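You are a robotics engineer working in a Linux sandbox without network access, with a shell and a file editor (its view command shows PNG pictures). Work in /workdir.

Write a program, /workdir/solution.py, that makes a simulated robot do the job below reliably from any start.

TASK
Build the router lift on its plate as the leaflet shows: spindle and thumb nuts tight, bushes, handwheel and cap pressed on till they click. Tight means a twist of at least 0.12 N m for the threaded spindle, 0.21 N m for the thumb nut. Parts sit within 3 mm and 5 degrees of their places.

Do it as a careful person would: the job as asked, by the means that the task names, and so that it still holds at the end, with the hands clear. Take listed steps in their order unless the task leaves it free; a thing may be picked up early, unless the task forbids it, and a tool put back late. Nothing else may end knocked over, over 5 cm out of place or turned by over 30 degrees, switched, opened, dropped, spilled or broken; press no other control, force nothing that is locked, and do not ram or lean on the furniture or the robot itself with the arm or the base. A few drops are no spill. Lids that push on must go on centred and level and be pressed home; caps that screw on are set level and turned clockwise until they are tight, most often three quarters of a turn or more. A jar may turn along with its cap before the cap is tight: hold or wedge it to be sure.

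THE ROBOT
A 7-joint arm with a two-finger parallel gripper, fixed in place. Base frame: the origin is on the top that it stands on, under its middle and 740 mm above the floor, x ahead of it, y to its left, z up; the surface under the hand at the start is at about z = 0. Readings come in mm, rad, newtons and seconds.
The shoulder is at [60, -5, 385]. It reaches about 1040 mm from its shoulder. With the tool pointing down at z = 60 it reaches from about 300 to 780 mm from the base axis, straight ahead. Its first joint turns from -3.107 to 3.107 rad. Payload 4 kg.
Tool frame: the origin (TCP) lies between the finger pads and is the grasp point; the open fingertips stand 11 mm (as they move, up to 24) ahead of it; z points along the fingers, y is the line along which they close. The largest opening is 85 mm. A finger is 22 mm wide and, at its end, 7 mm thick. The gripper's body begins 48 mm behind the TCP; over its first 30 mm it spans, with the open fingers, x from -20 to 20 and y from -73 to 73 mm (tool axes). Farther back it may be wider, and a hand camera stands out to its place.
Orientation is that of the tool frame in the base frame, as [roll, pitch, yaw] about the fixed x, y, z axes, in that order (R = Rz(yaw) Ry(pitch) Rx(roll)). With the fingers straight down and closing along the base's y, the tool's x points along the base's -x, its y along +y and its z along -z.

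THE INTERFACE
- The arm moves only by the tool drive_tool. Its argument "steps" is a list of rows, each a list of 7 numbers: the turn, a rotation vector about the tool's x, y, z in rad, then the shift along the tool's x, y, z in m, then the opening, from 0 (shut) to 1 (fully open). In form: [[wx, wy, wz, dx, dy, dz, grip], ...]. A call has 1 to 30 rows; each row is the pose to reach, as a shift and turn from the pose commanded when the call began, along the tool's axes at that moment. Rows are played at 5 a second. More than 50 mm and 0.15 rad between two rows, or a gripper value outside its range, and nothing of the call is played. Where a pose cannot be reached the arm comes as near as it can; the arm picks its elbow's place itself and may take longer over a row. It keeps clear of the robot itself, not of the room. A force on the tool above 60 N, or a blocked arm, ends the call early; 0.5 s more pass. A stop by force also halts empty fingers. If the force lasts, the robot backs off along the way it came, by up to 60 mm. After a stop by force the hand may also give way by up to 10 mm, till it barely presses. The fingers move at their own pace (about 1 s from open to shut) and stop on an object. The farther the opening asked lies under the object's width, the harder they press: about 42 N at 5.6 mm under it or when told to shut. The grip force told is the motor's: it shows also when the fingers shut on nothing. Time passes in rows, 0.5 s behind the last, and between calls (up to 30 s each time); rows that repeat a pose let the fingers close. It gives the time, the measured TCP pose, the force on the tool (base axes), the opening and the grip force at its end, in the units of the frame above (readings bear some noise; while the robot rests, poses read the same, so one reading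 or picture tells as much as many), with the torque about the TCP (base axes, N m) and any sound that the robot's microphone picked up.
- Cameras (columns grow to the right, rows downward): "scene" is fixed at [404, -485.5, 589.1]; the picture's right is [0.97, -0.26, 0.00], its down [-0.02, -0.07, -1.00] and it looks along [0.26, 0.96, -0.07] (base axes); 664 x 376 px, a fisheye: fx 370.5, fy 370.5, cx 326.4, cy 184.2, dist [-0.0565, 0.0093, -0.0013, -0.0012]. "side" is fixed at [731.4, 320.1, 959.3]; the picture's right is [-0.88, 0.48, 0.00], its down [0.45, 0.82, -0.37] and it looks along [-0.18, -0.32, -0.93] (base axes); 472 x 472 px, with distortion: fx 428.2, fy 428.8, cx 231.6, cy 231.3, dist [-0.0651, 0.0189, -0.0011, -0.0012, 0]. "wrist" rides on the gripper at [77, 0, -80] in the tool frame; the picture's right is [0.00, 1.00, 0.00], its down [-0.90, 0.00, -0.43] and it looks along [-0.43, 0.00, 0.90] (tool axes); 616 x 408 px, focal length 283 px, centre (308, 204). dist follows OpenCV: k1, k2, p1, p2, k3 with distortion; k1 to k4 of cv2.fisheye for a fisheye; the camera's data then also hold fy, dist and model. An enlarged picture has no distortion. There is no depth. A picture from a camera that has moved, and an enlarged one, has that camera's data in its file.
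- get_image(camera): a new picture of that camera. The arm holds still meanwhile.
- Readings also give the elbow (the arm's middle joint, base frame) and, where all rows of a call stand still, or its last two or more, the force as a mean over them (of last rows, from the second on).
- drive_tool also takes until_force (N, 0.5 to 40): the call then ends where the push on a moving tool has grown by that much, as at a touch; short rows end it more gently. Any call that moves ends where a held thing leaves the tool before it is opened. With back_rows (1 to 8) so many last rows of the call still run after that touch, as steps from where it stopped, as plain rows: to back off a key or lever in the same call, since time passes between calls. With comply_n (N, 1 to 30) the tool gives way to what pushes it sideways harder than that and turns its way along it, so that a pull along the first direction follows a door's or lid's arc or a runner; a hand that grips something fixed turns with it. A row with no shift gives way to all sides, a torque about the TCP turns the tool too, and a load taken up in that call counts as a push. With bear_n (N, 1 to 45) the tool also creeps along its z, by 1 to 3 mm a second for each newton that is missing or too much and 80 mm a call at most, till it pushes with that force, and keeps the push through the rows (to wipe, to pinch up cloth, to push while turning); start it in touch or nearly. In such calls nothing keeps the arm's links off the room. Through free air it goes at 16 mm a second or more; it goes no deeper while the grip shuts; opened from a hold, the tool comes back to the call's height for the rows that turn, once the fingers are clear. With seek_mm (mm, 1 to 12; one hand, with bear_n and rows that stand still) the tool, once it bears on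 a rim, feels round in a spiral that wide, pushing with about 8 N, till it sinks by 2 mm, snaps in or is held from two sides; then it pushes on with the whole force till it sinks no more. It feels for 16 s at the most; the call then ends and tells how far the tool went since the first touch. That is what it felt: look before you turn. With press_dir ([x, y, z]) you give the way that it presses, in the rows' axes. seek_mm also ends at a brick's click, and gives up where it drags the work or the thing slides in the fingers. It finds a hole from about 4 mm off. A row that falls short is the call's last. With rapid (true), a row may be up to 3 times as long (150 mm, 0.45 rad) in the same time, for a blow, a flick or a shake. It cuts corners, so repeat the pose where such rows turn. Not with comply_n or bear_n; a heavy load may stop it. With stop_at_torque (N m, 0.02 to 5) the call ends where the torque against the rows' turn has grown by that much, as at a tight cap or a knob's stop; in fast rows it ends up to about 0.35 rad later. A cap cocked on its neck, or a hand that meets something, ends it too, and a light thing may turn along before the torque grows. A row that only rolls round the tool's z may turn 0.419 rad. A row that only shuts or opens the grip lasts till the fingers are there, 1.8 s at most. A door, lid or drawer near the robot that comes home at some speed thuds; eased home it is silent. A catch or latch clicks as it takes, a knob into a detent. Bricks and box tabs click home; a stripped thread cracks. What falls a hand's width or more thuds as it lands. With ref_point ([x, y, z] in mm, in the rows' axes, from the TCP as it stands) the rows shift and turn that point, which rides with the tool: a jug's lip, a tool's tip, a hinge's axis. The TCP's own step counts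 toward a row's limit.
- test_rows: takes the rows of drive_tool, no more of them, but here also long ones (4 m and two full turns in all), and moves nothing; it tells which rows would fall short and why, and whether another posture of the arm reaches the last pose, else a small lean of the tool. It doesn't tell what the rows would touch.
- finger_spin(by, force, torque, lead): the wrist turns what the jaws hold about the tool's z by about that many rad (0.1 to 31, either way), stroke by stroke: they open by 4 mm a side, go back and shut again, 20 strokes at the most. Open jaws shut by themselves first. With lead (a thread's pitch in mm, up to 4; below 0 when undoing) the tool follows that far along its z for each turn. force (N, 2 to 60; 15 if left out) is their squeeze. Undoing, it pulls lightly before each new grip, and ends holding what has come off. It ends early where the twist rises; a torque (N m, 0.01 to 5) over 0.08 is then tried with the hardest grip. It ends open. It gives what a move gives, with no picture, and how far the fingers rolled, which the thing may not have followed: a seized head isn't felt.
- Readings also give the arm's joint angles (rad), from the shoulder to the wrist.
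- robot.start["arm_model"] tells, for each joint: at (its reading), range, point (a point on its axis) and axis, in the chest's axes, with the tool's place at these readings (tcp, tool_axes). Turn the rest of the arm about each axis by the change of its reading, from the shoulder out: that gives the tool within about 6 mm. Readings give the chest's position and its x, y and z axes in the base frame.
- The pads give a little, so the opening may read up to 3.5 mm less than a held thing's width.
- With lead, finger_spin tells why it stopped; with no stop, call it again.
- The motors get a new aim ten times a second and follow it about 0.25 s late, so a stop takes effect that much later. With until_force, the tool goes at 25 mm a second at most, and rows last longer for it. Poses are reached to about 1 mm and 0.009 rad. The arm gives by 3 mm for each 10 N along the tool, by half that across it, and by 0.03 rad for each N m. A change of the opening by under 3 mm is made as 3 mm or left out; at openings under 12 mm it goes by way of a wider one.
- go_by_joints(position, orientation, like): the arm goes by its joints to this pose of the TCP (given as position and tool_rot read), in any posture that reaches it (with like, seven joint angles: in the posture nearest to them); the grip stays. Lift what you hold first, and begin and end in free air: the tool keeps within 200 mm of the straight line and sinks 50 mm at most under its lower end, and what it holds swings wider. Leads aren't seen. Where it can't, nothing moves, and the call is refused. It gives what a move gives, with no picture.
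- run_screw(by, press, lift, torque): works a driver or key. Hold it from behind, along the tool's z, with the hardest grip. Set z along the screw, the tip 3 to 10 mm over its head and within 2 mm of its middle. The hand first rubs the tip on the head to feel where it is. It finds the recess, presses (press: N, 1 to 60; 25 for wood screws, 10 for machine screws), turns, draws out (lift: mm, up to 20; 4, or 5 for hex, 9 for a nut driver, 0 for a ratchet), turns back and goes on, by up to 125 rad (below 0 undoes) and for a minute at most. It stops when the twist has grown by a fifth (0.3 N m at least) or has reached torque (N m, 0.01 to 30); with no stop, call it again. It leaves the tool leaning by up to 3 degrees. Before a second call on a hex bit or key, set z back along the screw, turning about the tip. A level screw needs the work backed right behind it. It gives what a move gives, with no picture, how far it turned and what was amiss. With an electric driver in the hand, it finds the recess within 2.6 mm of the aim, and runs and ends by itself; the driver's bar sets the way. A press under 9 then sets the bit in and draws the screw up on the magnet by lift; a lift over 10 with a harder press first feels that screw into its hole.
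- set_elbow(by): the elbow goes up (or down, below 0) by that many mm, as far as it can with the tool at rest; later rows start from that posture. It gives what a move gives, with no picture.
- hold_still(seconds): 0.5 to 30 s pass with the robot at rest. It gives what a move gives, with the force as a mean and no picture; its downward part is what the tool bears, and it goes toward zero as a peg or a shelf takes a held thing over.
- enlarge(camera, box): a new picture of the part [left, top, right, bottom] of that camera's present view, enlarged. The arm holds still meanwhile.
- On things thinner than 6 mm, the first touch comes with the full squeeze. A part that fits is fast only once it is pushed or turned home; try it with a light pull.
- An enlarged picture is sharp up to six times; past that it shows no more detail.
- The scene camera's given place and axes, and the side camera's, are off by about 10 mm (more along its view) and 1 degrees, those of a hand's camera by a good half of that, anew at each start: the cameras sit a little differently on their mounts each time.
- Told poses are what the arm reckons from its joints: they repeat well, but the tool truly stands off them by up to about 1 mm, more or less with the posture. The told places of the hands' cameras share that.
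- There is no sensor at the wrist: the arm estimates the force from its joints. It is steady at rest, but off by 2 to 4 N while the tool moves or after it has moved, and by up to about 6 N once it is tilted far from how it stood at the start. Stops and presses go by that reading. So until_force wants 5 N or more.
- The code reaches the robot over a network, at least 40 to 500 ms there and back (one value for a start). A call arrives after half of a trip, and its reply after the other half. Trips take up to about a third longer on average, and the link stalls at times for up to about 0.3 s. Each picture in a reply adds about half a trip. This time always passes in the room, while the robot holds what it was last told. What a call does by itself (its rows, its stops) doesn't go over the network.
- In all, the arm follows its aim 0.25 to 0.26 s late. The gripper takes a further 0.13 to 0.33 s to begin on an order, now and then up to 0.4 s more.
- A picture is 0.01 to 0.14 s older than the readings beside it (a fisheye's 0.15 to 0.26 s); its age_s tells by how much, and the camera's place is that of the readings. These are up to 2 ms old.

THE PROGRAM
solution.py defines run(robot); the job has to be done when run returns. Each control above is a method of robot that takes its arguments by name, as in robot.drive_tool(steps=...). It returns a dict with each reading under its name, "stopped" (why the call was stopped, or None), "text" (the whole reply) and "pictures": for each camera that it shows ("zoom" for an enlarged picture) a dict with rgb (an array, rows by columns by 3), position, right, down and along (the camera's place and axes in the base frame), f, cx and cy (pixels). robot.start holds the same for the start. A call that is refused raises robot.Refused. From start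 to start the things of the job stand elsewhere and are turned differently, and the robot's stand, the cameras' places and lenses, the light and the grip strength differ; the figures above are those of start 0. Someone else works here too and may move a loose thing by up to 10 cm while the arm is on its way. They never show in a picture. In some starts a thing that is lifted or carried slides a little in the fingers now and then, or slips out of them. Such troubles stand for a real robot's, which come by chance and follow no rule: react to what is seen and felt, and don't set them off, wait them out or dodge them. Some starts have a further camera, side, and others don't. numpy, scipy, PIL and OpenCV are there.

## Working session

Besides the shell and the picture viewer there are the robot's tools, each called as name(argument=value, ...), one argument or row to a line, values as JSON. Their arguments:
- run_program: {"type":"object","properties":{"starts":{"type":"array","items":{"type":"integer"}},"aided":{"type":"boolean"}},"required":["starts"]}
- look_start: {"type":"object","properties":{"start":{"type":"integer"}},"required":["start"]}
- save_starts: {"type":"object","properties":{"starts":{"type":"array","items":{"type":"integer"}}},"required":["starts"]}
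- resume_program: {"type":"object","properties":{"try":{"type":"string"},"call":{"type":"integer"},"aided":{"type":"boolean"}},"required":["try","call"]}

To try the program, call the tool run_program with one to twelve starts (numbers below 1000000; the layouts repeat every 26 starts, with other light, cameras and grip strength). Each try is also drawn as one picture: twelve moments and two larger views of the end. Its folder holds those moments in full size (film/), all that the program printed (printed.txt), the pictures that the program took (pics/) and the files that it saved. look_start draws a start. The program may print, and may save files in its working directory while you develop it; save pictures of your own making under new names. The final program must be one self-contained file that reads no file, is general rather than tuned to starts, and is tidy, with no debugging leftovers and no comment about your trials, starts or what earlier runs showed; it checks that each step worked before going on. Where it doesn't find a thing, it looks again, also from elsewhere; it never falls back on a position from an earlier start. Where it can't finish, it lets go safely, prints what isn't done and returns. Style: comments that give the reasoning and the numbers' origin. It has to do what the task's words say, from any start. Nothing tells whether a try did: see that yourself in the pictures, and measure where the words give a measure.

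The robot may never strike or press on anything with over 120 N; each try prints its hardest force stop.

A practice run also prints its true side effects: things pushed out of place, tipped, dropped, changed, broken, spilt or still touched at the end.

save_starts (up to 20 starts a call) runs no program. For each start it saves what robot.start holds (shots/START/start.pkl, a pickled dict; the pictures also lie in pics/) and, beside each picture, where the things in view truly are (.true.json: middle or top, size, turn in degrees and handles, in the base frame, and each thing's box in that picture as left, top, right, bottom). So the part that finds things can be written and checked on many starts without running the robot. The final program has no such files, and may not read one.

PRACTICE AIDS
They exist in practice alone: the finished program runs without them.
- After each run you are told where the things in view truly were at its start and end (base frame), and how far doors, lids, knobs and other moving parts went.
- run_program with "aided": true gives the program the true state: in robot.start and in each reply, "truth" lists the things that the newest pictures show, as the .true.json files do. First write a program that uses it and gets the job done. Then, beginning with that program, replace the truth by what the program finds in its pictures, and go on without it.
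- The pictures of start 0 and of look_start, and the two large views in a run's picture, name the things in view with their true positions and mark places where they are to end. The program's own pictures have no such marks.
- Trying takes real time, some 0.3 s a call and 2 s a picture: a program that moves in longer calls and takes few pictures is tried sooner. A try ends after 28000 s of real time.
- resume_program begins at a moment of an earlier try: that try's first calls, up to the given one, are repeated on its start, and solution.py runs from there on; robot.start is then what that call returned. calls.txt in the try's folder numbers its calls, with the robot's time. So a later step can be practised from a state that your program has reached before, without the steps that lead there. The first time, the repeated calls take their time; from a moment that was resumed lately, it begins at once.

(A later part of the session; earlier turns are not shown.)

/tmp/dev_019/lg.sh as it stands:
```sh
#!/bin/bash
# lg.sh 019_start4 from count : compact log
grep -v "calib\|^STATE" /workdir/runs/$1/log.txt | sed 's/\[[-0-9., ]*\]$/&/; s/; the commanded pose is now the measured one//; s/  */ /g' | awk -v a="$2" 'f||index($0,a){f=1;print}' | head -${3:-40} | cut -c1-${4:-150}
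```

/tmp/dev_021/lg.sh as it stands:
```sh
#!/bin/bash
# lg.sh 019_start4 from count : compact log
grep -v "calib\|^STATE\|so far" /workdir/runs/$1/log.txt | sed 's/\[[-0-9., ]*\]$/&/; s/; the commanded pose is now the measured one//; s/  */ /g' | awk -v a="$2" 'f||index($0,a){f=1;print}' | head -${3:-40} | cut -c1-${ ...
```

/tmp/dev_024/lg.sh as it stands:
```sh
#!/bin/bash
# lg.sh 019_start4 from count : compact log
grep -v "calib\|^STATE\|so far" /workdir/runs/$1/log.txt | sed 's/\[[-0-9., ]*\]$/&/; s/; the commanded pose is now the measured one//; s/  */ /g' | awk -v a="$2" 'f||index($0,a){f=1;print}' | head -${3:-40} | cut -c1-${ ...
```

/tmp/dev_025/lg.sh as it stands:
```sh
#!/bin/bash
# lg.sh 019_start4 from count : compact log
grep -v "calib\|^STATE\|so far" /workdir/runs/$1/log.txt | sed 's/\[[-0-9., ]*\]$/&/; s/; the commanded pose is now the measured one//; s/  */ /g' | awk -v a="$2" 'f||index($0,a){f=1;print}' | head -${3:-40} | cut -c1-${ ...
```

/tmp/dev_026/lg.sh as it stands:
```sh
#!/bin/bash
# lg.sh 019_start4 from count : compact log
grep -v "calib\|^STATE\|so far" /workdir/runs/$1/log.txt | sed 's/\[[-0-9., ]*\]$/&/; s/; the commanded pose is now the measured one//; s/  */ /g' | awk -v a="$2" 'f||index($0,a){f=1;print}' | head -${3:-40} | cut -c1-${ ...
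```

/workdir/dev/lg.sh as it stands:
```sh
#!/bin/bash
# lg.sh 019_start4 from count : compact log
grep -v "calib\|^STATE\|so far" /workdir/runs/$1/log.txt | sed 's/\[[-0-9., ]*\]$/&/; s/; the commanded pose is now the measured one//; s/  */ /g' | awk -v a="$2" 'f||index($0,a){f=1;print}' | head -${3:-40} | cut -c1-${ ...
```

run_program(
  starts=[78,79,80,81,82,83,84,86,87,88,89,90],
  aided=true,
)

```text
start 78: the program ran to its end; ended at 1651 s after 634 calls; force stops 0; side effects: none; picture: runs/026_start78/film.png
truly, at the start (base frame, mm): lift carriage middle [657.0, -241.0, 31.0], turned 135.0 degrees; lift bridge middle [576.0, 53.0, 33.0], turned 135.0 degrees; thrust bearing middle [675.0, -102.0, 26.0], turned 135.0 degrees; brass collar middle [718.0, -60.0, 29.0], turned 135.0 degrees; scale ring middle [456.0, 202.0, 24.0], turned 135.0 degrees; guide rod middle [304.0, 57.0, 79.0], turned 135.0 degrees; rubber buffer middle [725.0, -152.0, 24.0], turned 135.0 degrees; pillar tube middle [354.0, 106.0, 74.0], turned 135.0 degrees; pillar washer middle [399.0, 152.0, 33.0], turned 135.0 degrees; guide rod middle [262.0, 99.0, 79.0], turned 135.0 degrees; rubber buffer middle [774.0, -201.0, 24.0], turned 135.0 degrees; pillar tube middle [311.0, 149.0, 74.0], turned 135.0 degrees; pillar washer middle [357.0, 195.0, 33.0], turned 135.0 degrees; threaded spindle middle [219.0, 142.0, 92.0], turned 135.0 degrees; handwheel middle [403.0, 255.0, 37.0], turned 135.0 degrees; hub cap middle [350.0, 308.0, 28.0], turned 135.0 degrees
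truly, at the end (base frame, mm): lift carriage middle [495.0, -29.0, 69.0], turned 134.0 degrees; lift bridge middle [470.0, -53.0, 142.0], turned 135.0 degrees; thrust bearing middle [470.0, -53.0, 44.0], turned -171.0 degrees; brass collar middle [470.0, -53.0, 146.0], turned -175.0 degrees; scale ring middle [470.0, -53.0, 160.0], turned -179.0 degrees; guide rod middle [512.0, -95.0, 89.0], turned 125.0 degrees; rubber buffer middle [513.0, -96.0, 54.0], turned 146.0 degrees; pillar tube middle [544.0, -127.0, 83.0], turned 112.0 degrees; pillar washer middle [544.0, -128.0, 149.0], turned 98.0 degrees; guide rod middle [428.0, -10.0, 89.0], turned -158.0 degrees; rubber buffer middle [428.0, -10.0, 54.0], turned -120.0 degrees; pillar tube middle [396.0, 22.0, 83.0], turned 67.0 degrees; pillar washer middle [397.0, 21.0, 149.0], turned -158.0 degrees; threaded spindle middle [470.0, -53.0, 112.0], turned 138.0 degrees; handwheel middle [470.0, -53.0, 183.0], turned 143.0 degrees; hub cap middle [470.0, -53.0, 203.0], turned 132.0 degrees
DONE

start 79: the program ran to its end; ended at 1619 s after 640 calls; force stops 0; side effects: none; picture: runs/026_start79/film.png
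truly, at the start (base frame, mm): lift carriage middle [728.0, -170.0, 31.0], turned 135.0 degrees; lift bridge middle [647.0, 124.0, 33.0], turned 135.0 degrees; thrust bearing middle [746.0, -32.0, 26.0], turned 135.0 degrees; brass collar middle [788.0, 11.0, 29.0], turned 135.0 degrees; scale ring middle [527.0, 272.0, 24.0], turned 135.0 degrees; guide rod middle [375.0, 127.0, 79.0], turned 135.0 degrees; rubber buffer middle [796.0, -81.0, 24.0], turned 135.0 degrees; pillar tube middle [424.0, 177.0, 74.0], turned 135.0 degrees; pillar washer middle [470.0, 223.0, 33.0], turned 135.0 degrees; guide rod middle [332.0, 170.0, 79.0], turned 135.0 degrees; rubber buffer middle [845.0, -130.0, 24.0], turned 135.0 degrees; pillar tube middle [382.0, 219.0, 74.0], turned 135.0 degrees; pillar washer middle [428.0, 265.0, 33.0], turned 135.0 degrees; threaded spindle middle [290.0, 212.0, 92.0], turned 135.0 degrees; handwheel middle [474.0, 325.0, 37.0], turned 135.0 degrees; hub cap middle [421.0, 378.0, 28.0], turned 135.0 degrees
truly, at the end (base frame, mm): lift carriage middle [566.0, 42.0, 69.0], turned 135.0 degrees; lift bridge middle [541.0, 18.0, 142.0], turned 135.0 degrees; thrust bearing middle [541.0, 18.0, 44.0], turned -178.0 degrees; brass collar middle [542.0, 18.0, 146.0], turned -178.0 degrees; scale ring middle [542.0, 18.0, 160.0], turned -167.0 degrees; guide rod middle [584.0, -25.0, 89.0], turned 112.0 degrees; rubber buffer middle [584.0, -25.0, 54.0], turned 138.0 degrees; pillar tube middle [616.0, -56.0, 83.0], turned 113.0 degrees; pillar washer middle [616.0, -56.0, 149.0], turned 22.0 degrees; guide rod middle [499.0, 60.0, 89.0], turned 180.0 degrees; rubber buffer middle [499.0, 60.0, 54.0], turned -128.0 degrees; pillar tube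 middle [467.0, 91.0, 83.0], turned -168.0 degrees; pillar washer middle [466.0, 91.0, 149.0], turned -172.0 degrees; threaded spindle middle [542.0, 18.0, 112.0], turned 145.0 degrees; handwheel middle [542.0, 18.0, 183.0], turned 142.0 degrees; hub cap middle [542.0, 18.0, 204.0], turned 134.0 degrees
DONE

start 80: the program ran to its end; ended at 1567 s after 586 calls; force stops 0; side effects: none; picture: runs/026_start80/film.png
truly, at the start (base frame, mm): lift carriage middle [693.0, -134.0, 31.0], turned 135.0 degrees; lift bridge middle [612.0, 159.0, 33.0], turned 135.0 degrees; thrust bearing middle [711.0, 4.0, 26.0], turned 135.0 degrees; brass collar middle [753.0, 46.0, 29.0], turned 135.0 degrees; scale ring middle [491.0, 308.0, 24.0], turned 135.0 degrees; guide rod middle [339.0, 163.0, 79.0], turned 135.0 degrees; rubber buffer middle [760.0, -46.0, 24.0], turned 135.0 degrees; pillar tube middle [389.0, 212.0, 74.0], turned 135.0 degrees; pillar washer middle [435.0, 258.0, 33.0], turned 135.0 degrees; guide rod middle [297.0, 205.0, 79.0], turned 135.0 degrees; rubber buffer middle [810.0, -95.0, 24.0], turned 135.0 degrees; pillar tube middle [346.0, 255.0, 74.0], turned 135.0 degrees; pillar washer middle [392.0, 301.0, 33.0], turned 135.0 degrees; threaded spindle middle [254.0, 248.0, 92.0], turned 135.0 degrees; handwheel middle [438.0, 361.0, 37.0], turned 135.0 degrees; hub cap middle [385.0, 414.0, 28.0], turned 135.0 degrees
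truly, at the end (base frame, mm): lift carriage middle [530.0, 77.0, 69.0], turned 135.0 degrees; lift bridge middle [506.0, 53.0, 142.0], turned 135.0 degrees; thrust bearing middle [505.0, 53.0, 44.0], turned -180.0 degrees; brass collar middle [506.0, 54.0, 146.0], turned 177.0 degrees; scale ring middle [506.0, 54.0, 160.0], turned -172.0 degrees; guide rod middle [548.0, 11.0, 89.0], turned 105.0 degrees; rubber buffer middle [548.0, 10.0, 54.0], turned 135.0 degrees; pillar tube middle [580.0, -21.0, 83.0], turned 127.0 degrees; pillar washer middle [580.0, -21.0, 149.0], turned 114.0 degrees; guide rod middle [463.0, 96.0, 89.0], turned -131.0 degrees; rubber buffer middle [463.0, 95.0, 54.0], turned -129.0 degrees; pillar tube middle [431.0, 127.0, 83.0], turned -176.0 degrees; pillar washer middle [432.0, 127.0, 149.0], turned -177.0 degrees; threaded spindle middle [506.0, 53.0, 112.0], turned 127.0 degrees; handwheel middle [506.0, 53.0, 183.0], turned 148.0 degrees; hub cap middle [506.0, 53.0, 204.0], turned 128.0 degrees
DONE

start 81: the program ran to its end; ended at 1573 s after 609 calls; force stops 0; side effects: none; picture: runs/026_start81/film.png
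truly, at the start (base frame, mm): lift carriage middle [693.0, -276.0, 31.0], turned 135.0 degrees; lift bridge middle [612.0, 18.0, 33.0], turned 135.0 degrees; thrust bearing middle [711.0, -138.0, 26.0], turned 135.0 degrees; brass collar middle [753.0, -95.0, 29.0], turned 135.0 degrees; scale ring middle [491.0, 166.0, 24.0], turned 135.0 degrees; guide rod middle [339.0, 21.0, 79.0], turned 135.0 degrees; rubber buffer middle [760.0, -187.0, 24.0], turned 135.0 degrees; pillar tube middle [389.0, 71.0, 74.0], turned 135.0 degrees; pillar washer middle [435.0, 117.0, 33.0], turned 135.0 degrees; guide rod middle [297.0, 64.0, 79.0], turned 135.0 degrees; rubber buffer middle [810.0, -237.0, 24.0], turned 135.0 degrees; pillar tube middle [346.0, 113.0, 74.0], turned 135.0 degrees; pillar washer middle [392.0, 159.0, 33.0], turned 135.0 degrees; threaded spindle middle [255.0, 106.0, 92.0], turned 135.0 degrees; handwheel middle [438.0, 219.0, 37.0], turned 135.0 degrees; hub cap middle [385.0, 272.0, 28.0], turned 135.0 degrees
truly, at the end (base frame, mm): lift carriage middle [530.0, -64.0, 69.0], turned 135.0 degrees; lift bridge middle [505.0, -88.0, 142.0], turned 135.0 degrees; thrust bearing middle [505.0, -88.0, 44.0], turned -168.0 degrees; brass collar middle [506.0, -88.0, 146.0], turned -163.0 degrees; scale ring middle [505.0, -88.0, 160.0], turned -170.0 degrees; guide rod middle [548.0, -131.0, 89.0], turned 133.0 degrees; rubber buffer middle [548.0, -131.0, 54.0], turned 151.0 degrees; pillar tube middle [579.0, -163.0, 83.0], turned 123.0 degrees; pillar washer middle [580.0, -162.0, 149.0], turned 113.0 degrees; guide rod middle [463.0, -46.0, 89.0], turned -150.0 degrees; rubber buffer middle [463.0, -46.0, 54.0], turned -52.0 degrees;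 pillar tube middle [430.0, -15.0, 83.0], turned -156.0 degrees; pillar washer middle [431.0, -15.0, 149.0], turned -148.0 degrees; threaded spindle middle [506.0, -88.0, 112.0], turned 159.0 degrees; handwheel middle [506.0, -88.0, 183.0], turned 150.0 degrees; hub cap middle [506.0, -88.0, 204.0], turned 141.0 degrees
DONE

start 82: the program ran to its end; ended at 1136 s after 449 calls; force stops 0; side effects: none; picture: runs/026_start82/film.png
truly, at the start (base frame, mm): lift carriage middle [728.0, -170.0, 31.0], turned 135.0 degrees; lift bridge middle [647.0, 124.0, 33.0], turned 135.0 degrees; thrust bearing middle [746.0, -32.0, 26.0], turned 135.0 degrees; brass collar middle [788.0, 11.0, 29.0], turned 135.0 degrees; scale ring middle [527.0, 272.0, 24.0], turned 135.0 degrees; guide rod middle [375.0, 127.0, 79.0], turned 135.0 degrees; rubber buffer middle [796.0, -81.0, 24.0], turned 135.0 degrees; pillar tube middle [424.0, 177.0, 74.0], turned 135.0 degrees; pillar washer middle [470.0, 223.0, 33.0], turned 135.0 degrees; guide rod middle [332.0, 170.0, 79.0], turned 135.0 degrees; rubber buffer middle [845.0, -130.0, 24.0], turned 135.0 degrees; pillar tube middle [382.0, 219.0, 74.0], turned 135.0 degrees; pillar washer middle [428.0, 265.0, 33.0], turned 135.0 degrees; threaded spindle middle [290.0, 212.0, 92.0], turned 135.0 degrees; handwheel middle [474.0, 325.0, 37.0], turned 135.0 degrees; hub cap middle [421.0, 378.0, 28.0], turned 135.0 degrees
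truly, at the end (base frame, mm): lift carriage middle [565.0, 42.0, 69.0], turned 135.0 degrees; lift bridge middle [647.0, 124.0, 33.0], turned 135.0 degrees; thrust bearing middle [541.0, 18.0, 44.0], turned -178.0 degrees; brass collar middle [788.0, 11.0, 29.0], turned 135.0 degrees; scale ring middle [527.0, 272.0, 24.0], turned 135.0 degrees; guide rod middle [583.0, -24.0, 89.0], turned 122.0 degrees; rubber buffer middle [584.0, -25.0, 54.0], turned 140.0 degrees; pillar tube middle [424.0, 177.0, 74.0], turned 135.0 degrees; pillar washer middle [470.0, 223.0, 33.0], turned 135.0 degrees; guide rod middle [498.0, 60.0, 89.0], turned -176.0 degrees; rubber buffer middle [499.0, 60.0, 54.0], turned -144.0 degrees; pillar tube middle [382.0, 219.0, 74.0], turned 135.0 degrees; pillar washer middle [428.0, 265.0, 33.0], turned 135.0 degrees; threaded spindle middle [540.0, 22.0, 85.0], turned 64.0 degrees; handwheel middle [474.0, 325.0, 37.0], turned 135.0 degrees; hub cap middle [421.0, 378.0, 28.0], turned 135.0 degrees
('FAILED', [(8, 'it is nowhere to be seen')])

start 83: the program ran to its end; ended at 422 s after 172 calls; force stops 0; side effects: none; picture: runs/026_start83/film.png
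truly, at the start (base frame, mm): lift carriage middle [728.0, -241.0, 31.0], turned 135.0 degrees; lift bridge middle [647.0, 53.0, 33.0], turned 135.0 degrees; thrust bearing middle [746.0, -103.0, 26.0], turned 135.0 degrees; brass collar middle [788.0, -60.0, 29.0], turned 135.0 degrees; scale ring middle [527.0, 202.0, 24.0], turned 135.0 degrees; guide rod middle [375.0, 57.0, 79.0], turned 135.0 degrees; rubber buffer middle [795.0, -152.0, 24.0], turned 135.0 degrees; pillar tube middle [424.0, 106.0, 74.0], turned 135.0 degrees; pillar washer middle [470.0, 152.0, 33.0], turned 135.0 degrees; guide rod middle [332.0, 99.0, 79.0], turned 135.0 degrees; rubber buffer middle [845.0, -202.0, 24.0], turned 135.0 degrees; pillar tube middle [382.0, 148.0, 74.0], turned 135.0 degrees; pillar washer middle [428.0, 194.0, 33.0], turned 135.0 degrees; threaded spindle middle [290.0, 141.0, 92.0], turned 135.0 degrees; handwheel middle [474.0, 255.0, 37.0], turned 135.0 degrees; hub cap middle [421.0, 308.0, 28.0], turned 135.0 degrees
truly, at the end (base frame, mm): lift carriage middle [728.0, -241.0, 31.0], turned 135.0 degrees; lift bridge middle [647.0, 53.0, 33.0], turned 135.0 degrees; thrust bearing middle [541.0, -53.0, 44.0], turned -172.0 degrees; brass collar middle [788.0, -60.0, 29.0], turned 135.0 degrees; scale ring middle [527.0, 202.0, 24.0], turned 135.0 degrees; guide rod middle [584.0, -95.0, 89.0], turned 124.0 degrees; rubber buffer middle [795.0, -152.0, 24.0], turned 135.0 degrees; pillar tube middle [424.0, 106.0, 74.0], turned 135.0 degrees; pillar washer middle [470.0, 152.0, 33.0], turned 135.0 degrees; guide rod middle [421.0, 31.0, 79.0], turned 152.0 degrees; rubber buffer middle [845.0, -202.0, 24.0], turned 135.0 degrees; pillar tube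 middle [382.0, 148.0, 74.0], turned 135.0 degrees; pillar washer middle [428.0, 194.0, 33.0], turned 135.0 degrees; threaded spindle middle [290.0, 141.0, 92.0], turned 135.0 degrees; handwheel middle [474.0, 255.0, 37.0], turned 135.0 degrees; hub cap middle [421.0, 308.0, 28.0], turned 135.0 degrees
('FAILED', [(2, 'it is nowhere to be seen')])

start 84: the program ran to its end; ended at 1595 s after 643 calls; force stops 0; side effects: none; picture: runs/026_start84/film.png
truly, at the start (base frame, mm): lift carriage middle [728.0, -170.0, 31.0], turned 135.0 degrees; lift bridge middle [647.0, 124.0, 33.0], turned 135.0 degrees; thrust bearing middle [746.0, -32.0, 26.0], turned 135.0 degrees; brass collar middle [788.0, 11.0, 29.0], turned 135.0 degrees; scale ring middle [527.0, 272.0, 24.0], turned 135.0 degrees; guide rod middle [375.0, 127.0, 79.0], turned 135.0 degrees; rubber buffer middle [796.0, -81.0, 24.0], turned 135.0 degrees; pillar tube middle [424.0, 177.0, 74.0], turned 135.0 degrees; pillar washer middle [470.0, 223.0, 33.0], turned 135.0 degrees; guide rod middle [332.0, 170.0, 79.0], turned 135.0 degrees; rubber buffer middle [845.0, -130.0, 24.0], turned 135.0 degrees; pillar tube middle [382.0, 219.0, 74.0], turned 135.0 degrees; pillar washer middle [428.0, 265.0, 33.0], turned 135.0 degrees; threaded spindle middle [290.0, 212.0, 92.0], turned 135.0 degrees; handwheel middle [474.0, 325.0, 37.0], turned 135.0 degrees; hub cap middle [421.0, 378.0, 28.0], turned 135.0 degrees
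truly, at the end (base frame, mm): lift carriage middle [565.0, 42.0, 69.0], turned 135.0 degrees; lift bridge middle [635.0, 82.0, 33.0], turned 135.0 degrees; thrust bearing middle [541.0, 17.0, 44.0], turned 171.0 degrees; brass collar middle [789.0, 11.0, 29.0], turned 135.0 degrees; scale ring middle [527.0, 272.0, 24.0], turned 135.0 degrees; guide rod middle [584.0, -25.0, 89.0], turned 109.0 degrees; rubber buffer middle [584.0, -25.0, 54.0], turned 135.0 degrees; pillar tube middle [615.0, -56.0, 84.0], turned 109.0 degrees; pillar washer middle [470.0, 223.0, 33.0], turned 135.0 degrees; guide rod middle [498.0, 60.0, 89.0], turned -178.0 degrees; rubber buffer middle [499.0, 60.0, 54.0], turned -118.0 degrees; pillar tube middle [467.0, 92.0, 84.0], turned -169.0 degrees; pillar washer middle [428.0, 265.0, 33.0], turned 135.0 degrees; threaded spindle middle [541.0, 17.0, 112.0], turned 144.0 degrees; handwheel middle [474.0, 325.0, 37.0], turned 135.0 degrees; hub cap middle [421.0, 378.0, 28.0], turned 135.0 degrees
('FAILED', [(11, 'forced carry drop at [  0. -94. 205.]')])

start 86: the program ran to its end; ended at 2163 s after 825 calls; force stops 0; side effects: none; picture: runs/026_start86/film.png
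truly, at the start (base frame, mm): lift carriage middle [728.0, -240.0, 31.0], turned 135.0 degrees; lift bridge middle [647.0, 53.0, 33.0], turned 135.0 degrees; thrust bearing middle [746.0, -102.0, 26.0], turned 135.0 degrees; brass collar middle [788.0, -60.0, 29.0], turned 135.0 degrees; scale ring middle [527.0, 202.0, 24.0], turned 135.0 degrees; guide rod middle [375.0, 57.0, 79.0], turned 135.0 degrees; rubber buffer middle [796.0, -152.0, 24.0], turned 135.0 degrees; pillar tube middle [424.0, 106.0, 74.0], turned 135.0 degrees; pillar washer middle [470.0, 152.0, 33.0], turned 135.0 degrees; guide rod middle [332.0, 99.0, 79.0], turned 135.0 degrees; rubber buffer middle [845.0, -201.0, 24.0], turned 135.0 degrees; pillar tube middle [382.0, 149.0, 74.0], turned 135.0 degrees; pillar washer middle [428.0, 195.0, 33.0], turned 135.0 degrees; threaded spindle middle [290.0, 142.0, 92.0], turned 135.0 degrees; handwheel middle [474.0, 255.0, 37.0], turned 135.0 degrees; hub cap middle [421.0, 308.0, 28.0], turned 135.0 degrees
truly, at the end (base frame, mm): lift carriage middle [566.0, -29.0, 69.0], turned 134.0 degrees; lift bridge middle [541.0, -53.0, 142.0], turned 135.0 degrees; thrust bearing middle [541.0, -53.0, 44.0], turned -173.0 degrees; brass collar middle [541.0, -53.0, 146.0], turned -175.0 degrees; scale ring middle [541.0, -53.0, 160.0], turned -175.0 degrees; guide rod middle [583.0, -96.0, 89.0], turned 125.0 degrees; rubber buffer middle [583.0, -96.0, 54.0], turned 146.0 degrees; pillar tube middle [615.0, -127.0, 83.0], turned 118.0 degrees; pillar washer middle [614.0, -127.0, 149.0], turned 111.0 degrees; guide rod middle [499.0, -10.0, 89.0], turned -141.0 degrees; rubber buffer middle [499.0, -11.0, 54.0], turned -121.0 degrees;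 pillar tube middle [466.0, 20.0, 83.0], turned -154.0 degrees; pillar washer middle [466.0, 20.0, 149.0], turned -113.0 degrees; threaded spindle middle [541.0, -53.0, 112.0], turned 155.0 degrees; handwheel middle [541.0, -53.0, 183.0], turned 148.0 degrees; hub cap middle [541.0, -53.0, 204.0], turned 140.0 degrees
DONE

start 87: the program ran to its end; ended at 1605 s after 602 calls; force stops 0; side effects: none; picture: runs/026_start87/film.png
truly, at the start (base frame, mm): lift carriage middle [728.0, -170.0, 31.0], turned 135.0 degrees; lift bridge middle [647.0, 124.0, 33.0], turned 135.0 degrees; thrust bearing middle [746.0, -32.0, 26.0], turned 135.0 degrees; brass collar middle [788.0, 11.0, 29.0], turned 135.0 degrees; scale ring middle [527.0, 272.0, 24.0], turned 135.0 degrees; guide rod middle [375.0, 127.0, 79.0], turned 135.0 degrees; rubber buffer middle [796.0, -81.0, 24.0], turned 135.0 degrees; pillar tube middle [424.0, 177.0, 74.0], turned 135.0 degrees; pillar washer middle [470.0, 223.0, 33.0], turned 135.0 degrees; guide rod middle [332.0, 170.0, 79.0], turned 135.0 degrees; rubber buffer middle [845.0, -130.0, 24.0], turned 135.0 degrees; pillar tube middle [382.0, 219.0, 74.0], turned 135.0 degrees; pillar washer middle [428.0, 265.0, 33.0], turned 135.0 degrees; threaded spindle middle [290.0, 212.0, 92.0], turned 135.0 degrees; handwheel middle [474.0, 325.0, 37.0], turned 135.0 degrees; hub cap middle [421.0, 378.0, 28.0], turned 135.0 degrees
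truly, at the end (base frame, mm): lift carriage middle [565.0, 41.0, 69.0], turned 135.0 degrees; lift bridge middle [541.0, 17.0, 142.0], turned 135.0 degrees; thrust bearing middle [541.0, 17.0, 44.0], turned 179.0 degrees; brass collar middle [541.0, 17.0, 146.0], turned 178.0 degrees; scale ring middle [541.0, 17.0, 160.0], turned 178.0 degrees; guide rod middle [583.0, -26.0, 89.0], turned -23.0 degrees; rubber buffer middle [583.0, -26.0, 54.0], turned 138.0 degrees; pillar tube middle [615.0, -57.0, 83.0], turned 112.0 degrees; pillar washer middle [615.0, -57.0, 149.0], turned 93.0 degrees; guide rod middle [498.0, 59.0, 89.0], turned -179.0 degrees; rubber buffer middle [498.0, 59.0, 54.0], turned -127.0 degrees; pillar tube middle [466.0, 91.0, 83.0], turned -169.0 degrees; pillar washer middle [467.0, 91.0, 149.0], turned -171.0 degrees; threaded spindle middle [541.0, 17.0, 112.0], turned 144.0 degrees; handwheel middle [541.0, 17.0, 183.0], turned 142.0 degrees; hub cap middle [541.0, 17.0, 204.0], turned 133.0 degrees
DONE

start 88: the program ran to its end; ended at 1651 s after 616 calls; force stops 0; side effects: none; picture: runs/026_start88/film.png
truly, at the start (base frame, mm): lift carriage middle [728.0, -240.0, 31.0], turned 135.0 degrees; lift bridge middle [647.0, 53.0, 33.0], turned 135.0 degrees; thrust bearing middle [746.0, -102.0, 26.0], turned 135.0 degrees; brass collar middle [788.0, -60.0, 29.0], turned 135.0 degrees; scale ring middle [527.0, 202.0, 24.0], turned 135.0 degrees; guide rod middle [375.0, 57.0, 79.0], turned 135.0 degrees; rubber buffer middle [796.0, -152.0, 24.0], turned 135.0 degrees; pillar tube middle [424.0, 106.0, 74.0], turned 135.0 degrees; pillar washer middle [470.0, 152.0, 33.0], turned 135.0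 degrees; guide rod middle [332.0, 99.0, 79.0], turned 135.0 degrees; rubber buffer middle [845.0, -201.0, 24.0], turned 135.0 degrees; pillar tube middle [382.0, 149.0, 74.0], turned 135.0 degrees; pillar washer middle [428.0, 195.0, 33.0], turned 135.0 degrees; threaded spindle middle [290.0, 142.0, 92.0], turned 135.0 degrees; handwheel middle [474.0, 255.0, 37.0], turned 135.0 degrees; hub cap middle [421.0, 308.0, 28.0], turned 135.0 degrees
truly, at the end (base frame, mm): lift carriage middle [565.0, -29.0, 69.0], turned 134.0 degrees; lift bridge middle [540.0, -52.0, 142.0], turned 135.0 degrees; thrust bearing middle [540.0, -53.0, 44.0], turned -172.0 degrees; brass collar middle [541.0, -52.0, 146.0], turned -154.0 degrees; scale ring middle [541.0, -53.0, 160.0], turned -174.0 degrees; guide rod middle [583.0, -95.0, 89.0], turned 123.0 degrees; rubber buffer middle [583.0, -96.0, 54.0], turned 147.0 degrees; pillar tube middle [615.0, -127.0, 83.0], turned 112.0 degrees; pillar washer middle [615.0, -128.0, 149.0], turned 114.0 degrees; guide rod middle [499.0, -10.0, 89.0], turned -142.0 degrees; rubber buffer middle [498.0, -11.0, 54.0], turned -121.0 degrees; pillar tube middle [466.0, 21.0, 83.0], turned -158.0 degrees; pillar washer middle [467.0, 21.0, 149.0], turned -132.0 degrees; threaded spindle middle [541.0, -53.0, 112.0], turned 152.0 degrees; handwheel middle [541.0, -53.0, 183.0], turned 151.0 degrees; hub cap middle [541.0, -53.0, 203.0], turned -179.0 degrees
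DONE

start 89: the program ran to its end; ended at 1591 s after 600 calls; force stops 0; side effects: none; picture: runs/026_start89/film.png
truly, at the start (base frame, mm): lift carriage middle [728.0, -170.0, 31.0], turned 135.0 degrees; lift bridge middle [647.0, 124.0, 33.0], turned 135.0 degrees; thrust bearing middle [746.0, -32.0, 26.0], turned 135.0 degrees; brass collar middle [788.0, 11.0, 29.0], turned 135.0 degrees; scale ring middle [527.0, 272.0, 24.0], turned 135.0 degrees; guide rod middle [375.0, 127.0, 79.0], turned 135.0 degrees; rubber buffer middle [795.0, -81.0, 24.0], turned 135.0 degrees; pillar tube middle [424.0, 177.0, 74.0], turned 135.0 degrees; pillar washer middle [470.0, 223.0, 33.0], turned 135.0 degrees; guide rod middle [332.0, 170.0, 79.0], turned 135.0 degrees; rubber buffer middle [845.0, -131.0, 24.0], turned 135.0 degrees; pillar tube middle [382.0, 219.0, 74.0], turned 135.0 degrees; pillar washer middle [428.0, 265.0, 33.0], turned 135.0 degrees; threaded spindle middle [290.0, 212.0, 92.0], turned 135.0 degrees; handwheel middle [474.0, 325.0, 37.0], turned 135.0 degrees; hub cap middle [421.0, 378.0, 28.0], turned 135.0 degrees
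truly, at the end (base frame, mm): lift carriage middle [566.0, 42.0, 69.0], turned 135.0 degrees; lift bridge middle [541.0, 18.0, 142.0], turned 135.0 degrees; thrust bearing middle [541.0, 18.0, 44.0], turned -179.0 degrees; brass collar middle [542.0, 18.0, 146.0], turned 179.0 degrees; scale ring middle [541.0, 18.0, 160.0], turned 179.0 degrees; guide rod middle [583.0, -25.0, 89.0], turned 112.0 degrees; rubber buffer middle [584.0, -25.0, 54.0], turned 167.0 degrees; pillar tube middle [616.0, -56.0, 83.0], turned 112.0 degrees; pillar washer middle [615.0, -57.0, 149.0], turned 113.0 degrees; guide rod middle [499.0, 60.0, 89.0], turned 180.0 degrees; rubber buffer middle [498.0, 60.0, 54.0], turned -126.0 degrees; pillar tube middle [467.0, 91.0, 83.0], turned -158.0 degrees; pillar washer middle [467.0, 92.0, 149.0], turned -167.0 degrees; threaded spindle middle [541.0, 18.0, 112.0], turned 143.0 degrees; handwheel middle [541.0, 18.0, 183.0], turned 145.0 degrees; hub cap middle [541.0, 18.0, 204.0], turned 133.0 degrees
DONE

start 90: the program ran to its end; ended at 1964 s after 828 calls; force stops 0; side effects: none; picture: runs/026_start90/film.png
truly, at the start (base frame, mm): lift carriage middle [728.0, -240.0, 31.0], turned 135.0 degrees; lift bridge middle [647.0, 53.0, 33.0], turned 135.0 degrees; thrust bearing middle [746.0, -102.0, 26.0], turned 135.0 degrees; brass collar middle [788.0, -60.0, 29.0], turned 135.0 degrees; scale ring middle [527.0, 202.0, 24.0], turned 135.0 degrees; guide rod middle [375.0, 57.0, 79.0], turned 135.0 degrees; rubber buffer middle [796.0, -152.0, 24.0], turned 135.0 degrees; pillar tube middle [424.0, 106.0, 74.0], turned 135.0 degrees; pillar washer middle [470.0, 152.0, 33.0], turned 135.0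 degrees; guide rod middle [332.0, 99.0, 79.0], turned 135.0 degrees; rubber buffer middle [845.0, -201.0, 24.0], turned 135.0 degrees; pillar tube middle [382.0, 149.0, 74.0], turned 135.0 degrees; pillar washer middle [428.0, 195.0, 33.0], turned 135.0 degrees; threaded spindle middle [290.0, 142.0, 92.0], turned 135.0 degrees; handwheel middle [474.0, 255.0, 37.0], turned 135.0 degrees; hub cap middle [421.0, 308.0, 28.0], turned 135.0 degrees
truly, at the end (base frame, mm): lift carriage middle [566.0, -29.0, 69.0], turned 135.0 degrees; lift bridge middle [541.0, -53.0, 142.0], turned 135.0 degrees; thrust bearing middle [541.0, -53.0, 44.0], turned 155.0 degrees; brass collar middle [541.0, -53.0, 146.0], turned -175.0 degrees; scale ring middle [541.0, -53.0, 160.0], turned -175.0 degrees; guide rod middle [583.0, -96.0, 89.0], turned 124.0 degrees; rubber buffer middle [584.0, -95.0, 54.0], turned 145.0 degrees; pillar tube middle [615.0, -127.0, 83.0], turned 116.0 degrees; pillar washer middle [615.0, -127.0, 149.0], turned 101.0 degrees; guide rod middle [499.0, -10.0, 89.0], turned -140.0 degrees; rubber buffer middle [499.0, -11.0, 54.0], turned -119.0 degrees; pillar tube middle [467.0, 22.0, 84.0], turned -158.0 degrees; pillar washer middle [467.0, 21.0, 149.0], turned -158.0 degrees; threaded spindle middle [542.0, -53.0, 112.0], turned 156.0 degrees; handwheel middle [542.0, -53.0, 183.0], turned 148.0 degrees; hub cap middle [542.0, -53.0, 204.0], turned 140.0 degrees
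('FAILED', [(17, 'the fingers met something')])
```

```bash
cd /workdir/runs; for d in 026_start*; do echo "== $d"; awk '/^STEP/{s=$2" "$3" "$4} /TROUBLE|FAILED/{print s": "$0}' $d/log.txt | sed 's/; the commanded.*//; s/the arm stopped: stopped//' | cut -c1-110 | uniq -c | head -14; done
```

```text
== 026_start78
      1 3 rubber buffer: TROUBLE forced lift drop at [-250. -112.   54.]
      1 10 pillar tube: TROUBLE forced carry drop at [121.   4. 291.]
      1 16 thumb nut: TROUBLE forced carry drop at [144. -47. 209.]
== 026_start79
      1 5 carriage call: TROUBLE it is no longer where it was seen
      1 6 bush call: TROUBLE forced carry drop at [-244. -175.  180.]
      1 13 pillar washer: TROUBLE forced carry drop at [-92.  14. 181.]
      1 13 pillar washer: TROUBLE the fingers met something
      1 17 thumb nut: TROUBLE forced lift drop at [325. -29.  53.]
== 026_start80
      1 7 bush call: TROUBLE forced lift drop at [-319. -175.   66.]
      1 9 pillar tube: TROUBLE forced carry drop at [147. -24. 291.]
      1 18 handwheel call: TROUBLE forced carry drop at [133. -66. 237.]
== 026_start81
      1 4 rubber buffer: TROUBLE forced carry drop at [-71. -19. 186.]
      1 12 brass collar: TROUBLE forced lift drop at [-181. -170.   63.]
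      1 15 scale ring: TROUBLE forced carry drop at [ 95. -71. 208.]
== 026_start82
      1 1 guide rod: TROUBLE  in row 5: the held thing left the tool
      1 7 bush call: TROUBLE  in row 9: the held thing left the tool
      1 8 threaded spindle: TROUBLE forced carry drop at [ 53.  24. 283.]
      1 8 threaded spindle: FAILED 8 threaded spindle it is nowhere to be seen
== 026_start83
      1 2 guide rod: TROUBLE forced carry drop at [126.  23. 281.]
      1 2 guide rod: FAILED 2 guide rod it is nowhere to be seen
== 026_start84
      1 0 thrust bearing: TROUBLE forced lift drop at [-178. -111.   48.]
      1 11 bridge call: TROUBLE forced carry drop at [  0. -94. 205.]
      1 11 bridge call: FAILED 11 bridge forced carry drop at [  0. -94. 205.]
== 026_start86
      1 7 bush call: TROUBLE forced carry drop at [-25. -19. 203.]
      1 10 pillar tube: TROUBLE forced lift drop at [255. -30. 123.]
      1 14 pillar washer: TROUBLE forced carry drop at [256. -96. 412.]
      8 14 pillar washer: TROUBLE it is no longer where it was seen
      1 14 pillar washer: TROUBLE it doesn't show in the fingers
== 026_start87
      1 1 guide rod: TROUBLE forced carry drop at [ 32.  21. 280.]
      1 15 scale ring: TROUBLE forced lift drop at [ 190. -171.   56.]
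      1 16 thumb nut: TROUBLE forced carry drop at [118. -39. 209.]
== 026_start88
      1 5 carriage call: TROUBLE forced carry drop at [-263.   36.  193.]
      1 18 handwheel call: TROUBLE forced carry drop at [110. -50. 237.]
      1 19 hub cap: TROUBLE it is no longer where it was seen
      1 19 hub cap: TROUBLE forced lift drop at [349. -97.  55.]
== 026_start89
      1 3 rubber buffer: TROUBLE forced carry drop at [-210.  -87.  186.]
      1 10 pillar tube: TROUBLE forced carry drop at [255. -28. 291.]
      1 18 handwheel call: TROUBLE forced lift drop at [ 266. -171.   70.]
== 026_start90
      1 0 thrust bearing: TROUBLE forced carry drop at [-112.  -58.  190.]
      1 8 threaded spindle: TROUBLE forced lift drop at [315.  41. 121.]
      1 17 thumb nut: TROUBLE forced carry drop at [119.  10. 208.]
      7 17 thumb nut: TROUBLE the fingers met something
      1 17 thumb nut: TROUBLE the hand can't get at it
      4 17 thumb nut: TROUBLE the fingers met something
      1 17 thumb nut: FAILED 17 thumb nut the fingers met something
```

```bash
cd /workdir/dev; ./lg.sh 026_start82 "STEP 8" 75 130; echo ......; ./lg.sh 026_start83 "STEP 2" 45 130
```

```text
STEP 8 threaded spindle call 348 t 754.7 real 778 carry
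[155] c354 leaflet
[156] c356 sight threaded spindle 0.969 [-0.425 0.839 -0.001]
[157] c356 grasps 42 42 49.375
[158] c356 plan 49.375 14.0 -1.609 -0.0 67.0
[159] c360 sight threaded spindle 0.583 [0.031 0.023 0.401]
[160] c363 gripped 11.5 40.7 -0.0 67.0 -1.609
 <366 drive_tool> heard: thud [-0.038, 0.4, -0.169, 1.721, 0.072, 1.03, 0.618] [486.7, 38.0, 301.3]
TROUBLE forced carry drop at [ 53. 24. 283.]
[161] c371 sight threaded spindle 0.188 [-0.27 1.323 0.002]
[162] c376 search 5 [40.525 38.324 34.561]
[163] c380 above [0.45 0.577 0.58 0.282 0.303 0.279 0.332 0.57 0.269 0.217 0.313]
[164] c380 beside 0.58 [ 0.402 -3.163 44.337] 1.435
[165] c384 above [0. 0.3 0. 0. 0.295 0. 0. 0.4 0. 0.253 0. ]
[166] c384 beside 0.4 [290.313 55.053 13.861] 1.677
[167] c388 above [0.262 0. 0.363 0.292 0.377 0.275 0.317 0.196 0.308 0.223]
[168] c388 beside 0.377 [-9.115 23.556 51.855] 0.88
[169] c392 sight threaded spindle 0.198 [-0.111 0.883 0. ]
[170] c394 sight threaded spindle 0.604 [ 0.332 -1.645 -0.008]
[171] c399 search 7 [70.089 64.726 64.611]
[172] c403 above [0.483 0.67 0.558 0.342 0.383 0.373 0.525 0.42 0.53 0.436 0.474]
[173] c403 beside 0.67 [-0.844 42.573 47.895] 1.467
[174] c407 above [0. 0.362 0. 0. 0. 0. 0.318 0. 0. 0. 0. ]
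[175] c407 beside 0.362 [266.726 68.182 70.314] 2.394
[176] c411 above [0.27 0.353 0.305 0.276 0.344 0.306]
[177] c411 beside 0.353 [ 26.586 -81.761 145.122] 1.761
[178] c416 search 7 [65.96 65.66 65.407]
[179] c420 above [0.266 0.124 0.229 0.261 0.143 0.293 0.168 0.251 0.348 0.324 0.274]
[180] c420 beside 0.348 [ -65.228 -105.637 126.358] 1.876
[181] c424 above [0.39 0.21 0.262 0.201 0.219 0.288 0.318 0.262 0.326 0.358 0.295]
[182] c424 beside 0.39 [ -46.836 -104.396 62.12 ] 1.152
[183] c428 above [0.111 0.146 0.102 0.382 0.401 0.489 0.508 0.5 0.372 0.45 0.42 ]
[184] c428 beside 0.508 [192.819 70.226 5.472] 1.63
[185] c433 search 7 [86.837 76.945 75.515]
[186] c439 above [0.539 0.381 0.283 0.408 0.408 0.393 0.398 0.307 0.39 0.386 0.509]
[187] c439 beside 0.539 [35.656 42.814 56.813] 1.599
[188] c443 above [0.299 0.258 0.269 0.174 0.302 0.348]
[189] c443 beside 0.348 [ 61.336 -77.041 198.068] 1.796
[190] c447 above [0.363 0.372 0.318 0.356 0.453 0.469 0.387 0.39 0.437 0.453 0.386]
[191] c447 beside 0.469 [40.095 41.969 62.283] 1.631
FAILED 8 threaded spindle it is nowhere to be seen
[192] c449 end
......
STEP 2 guide rod call 70 t 112.5 real 101 carry
[32] c75 leaflet
[33] c79 sight guide rod 1.0 [-0.478 1.246 0.012]
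[34] c79 grasps 42 42 36.062
[35] c79 plan 12.117 14.0 -2.252 -0.0 22.0
[36] c81 sight guide rod 0.826 [ 0.088 -0.067 0.02 ]
[37] c84 gripped 11.8 43.4 -0.0 22.0 -2.252
 <87 drive_tool> heard: thud [-0.035, 0.288, -0.105, 1.89, 0.03, 0.963, 0.929] [435.7, 21.2, 300.1]
TROUBLE forced carry drop at [126. 23. 281.]
[38] c92 sight guide rod 0.344 [-0.644 1.764 -0.007]
[39] c97 search 3 [30.937 29.635 27.909]
[40] c101 above [0. 0.332 0.413 0.681 1.122 1.047 0.598 0.321 0. ]
[41] c101 beside 1.122 [236.061 29.614 21.301] 1.562
[42] c105 above [0.954 0.832 0. 0. 1.044 0. 0. 0. 0. ]
[43] c105 beside 1.044 [275.405 70.534 4.404] 1.557
[44] c109 above [0.199 0. 0.189 0. 1.092 0.531 0.454 0.996 1.081]
[45] c109 beside 1.092 [236.383 29.669 23.635] 1.578
[46] c111 sight guide rod 0.312 [-0.631 1.817 -0.008]
[47] c113 sight guide rod 0.205 [-0.227 8.415 -0.003]
[48] c118 search 7 [93.517 92.071 91.306]
[49] c124 above [0.706 0.986 0.691 0.44 0.697 0.658 0.669 0.207 0.668]
[50] c124 beside 0.986 [-20.89 42.696 48.11 ] 1.571
[51] c128 above [0.458 0.516 1.065 0.527 0.534 0.299 0.446 0.244 0.546]
[52] c128 beside 1.065 [ -5.543 -88.384 167.082] 1.586
[53] c134 above [0.488 0.517 0.904 1.018 0.937 0.713 0.695 0.614 0.652]
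[54] c134 beside 1.018 [234.811 70.366 -2.154] 1.577
[55] c141 search 7 [99.314 99.182 98.742]
[56] c145 above [0.536 0.613 0.497 0.45 0.484 0.56 0.465 0.374 0.253]
[57] c145 beside 0.613 [ -32.316 -106.571 36.444] 1.051
[58] c149 above [0.815 0.52 0.516 0.82 0.737 0.75 0.748 0.264 0.593]
[59] c149 beside 0.82 [-23.881 42.559 41.968] 1.571
[60] c153 above [1.087 0.221 0.163 0.94 1.096 1.075 0.389 0.786 0.797]
[61] c153 beside 1.096 [ 18.15 -107.597 37.068] 1.567
[62] c158 search 7 [97.233 96.149 94.736]
[63] c162 above [0.434 0.487 1.034 0.401 0.716 0.441 0.553 0.639 0.479]
[64] c162 beside 1.034 [ 57.854 -87.993 167.092] 1.575
[65] c166 above [0.372 0.657 0.212 0.288 0.239 0.434 0.579 0.332 0.492]
[66] c166 beside 0.657 [ 63.838 -88.808 152.977] 1.57
[67] c170 above [0.868 1.11 1.232 0.883 0.823 1.16 0.771 0.198 0.141]
[68] c170 beside 1.232 [27.47 42.534 58.939] 1.567
FAILED 2 guide rod it is nowhere to be seen
[69] c172 end
```

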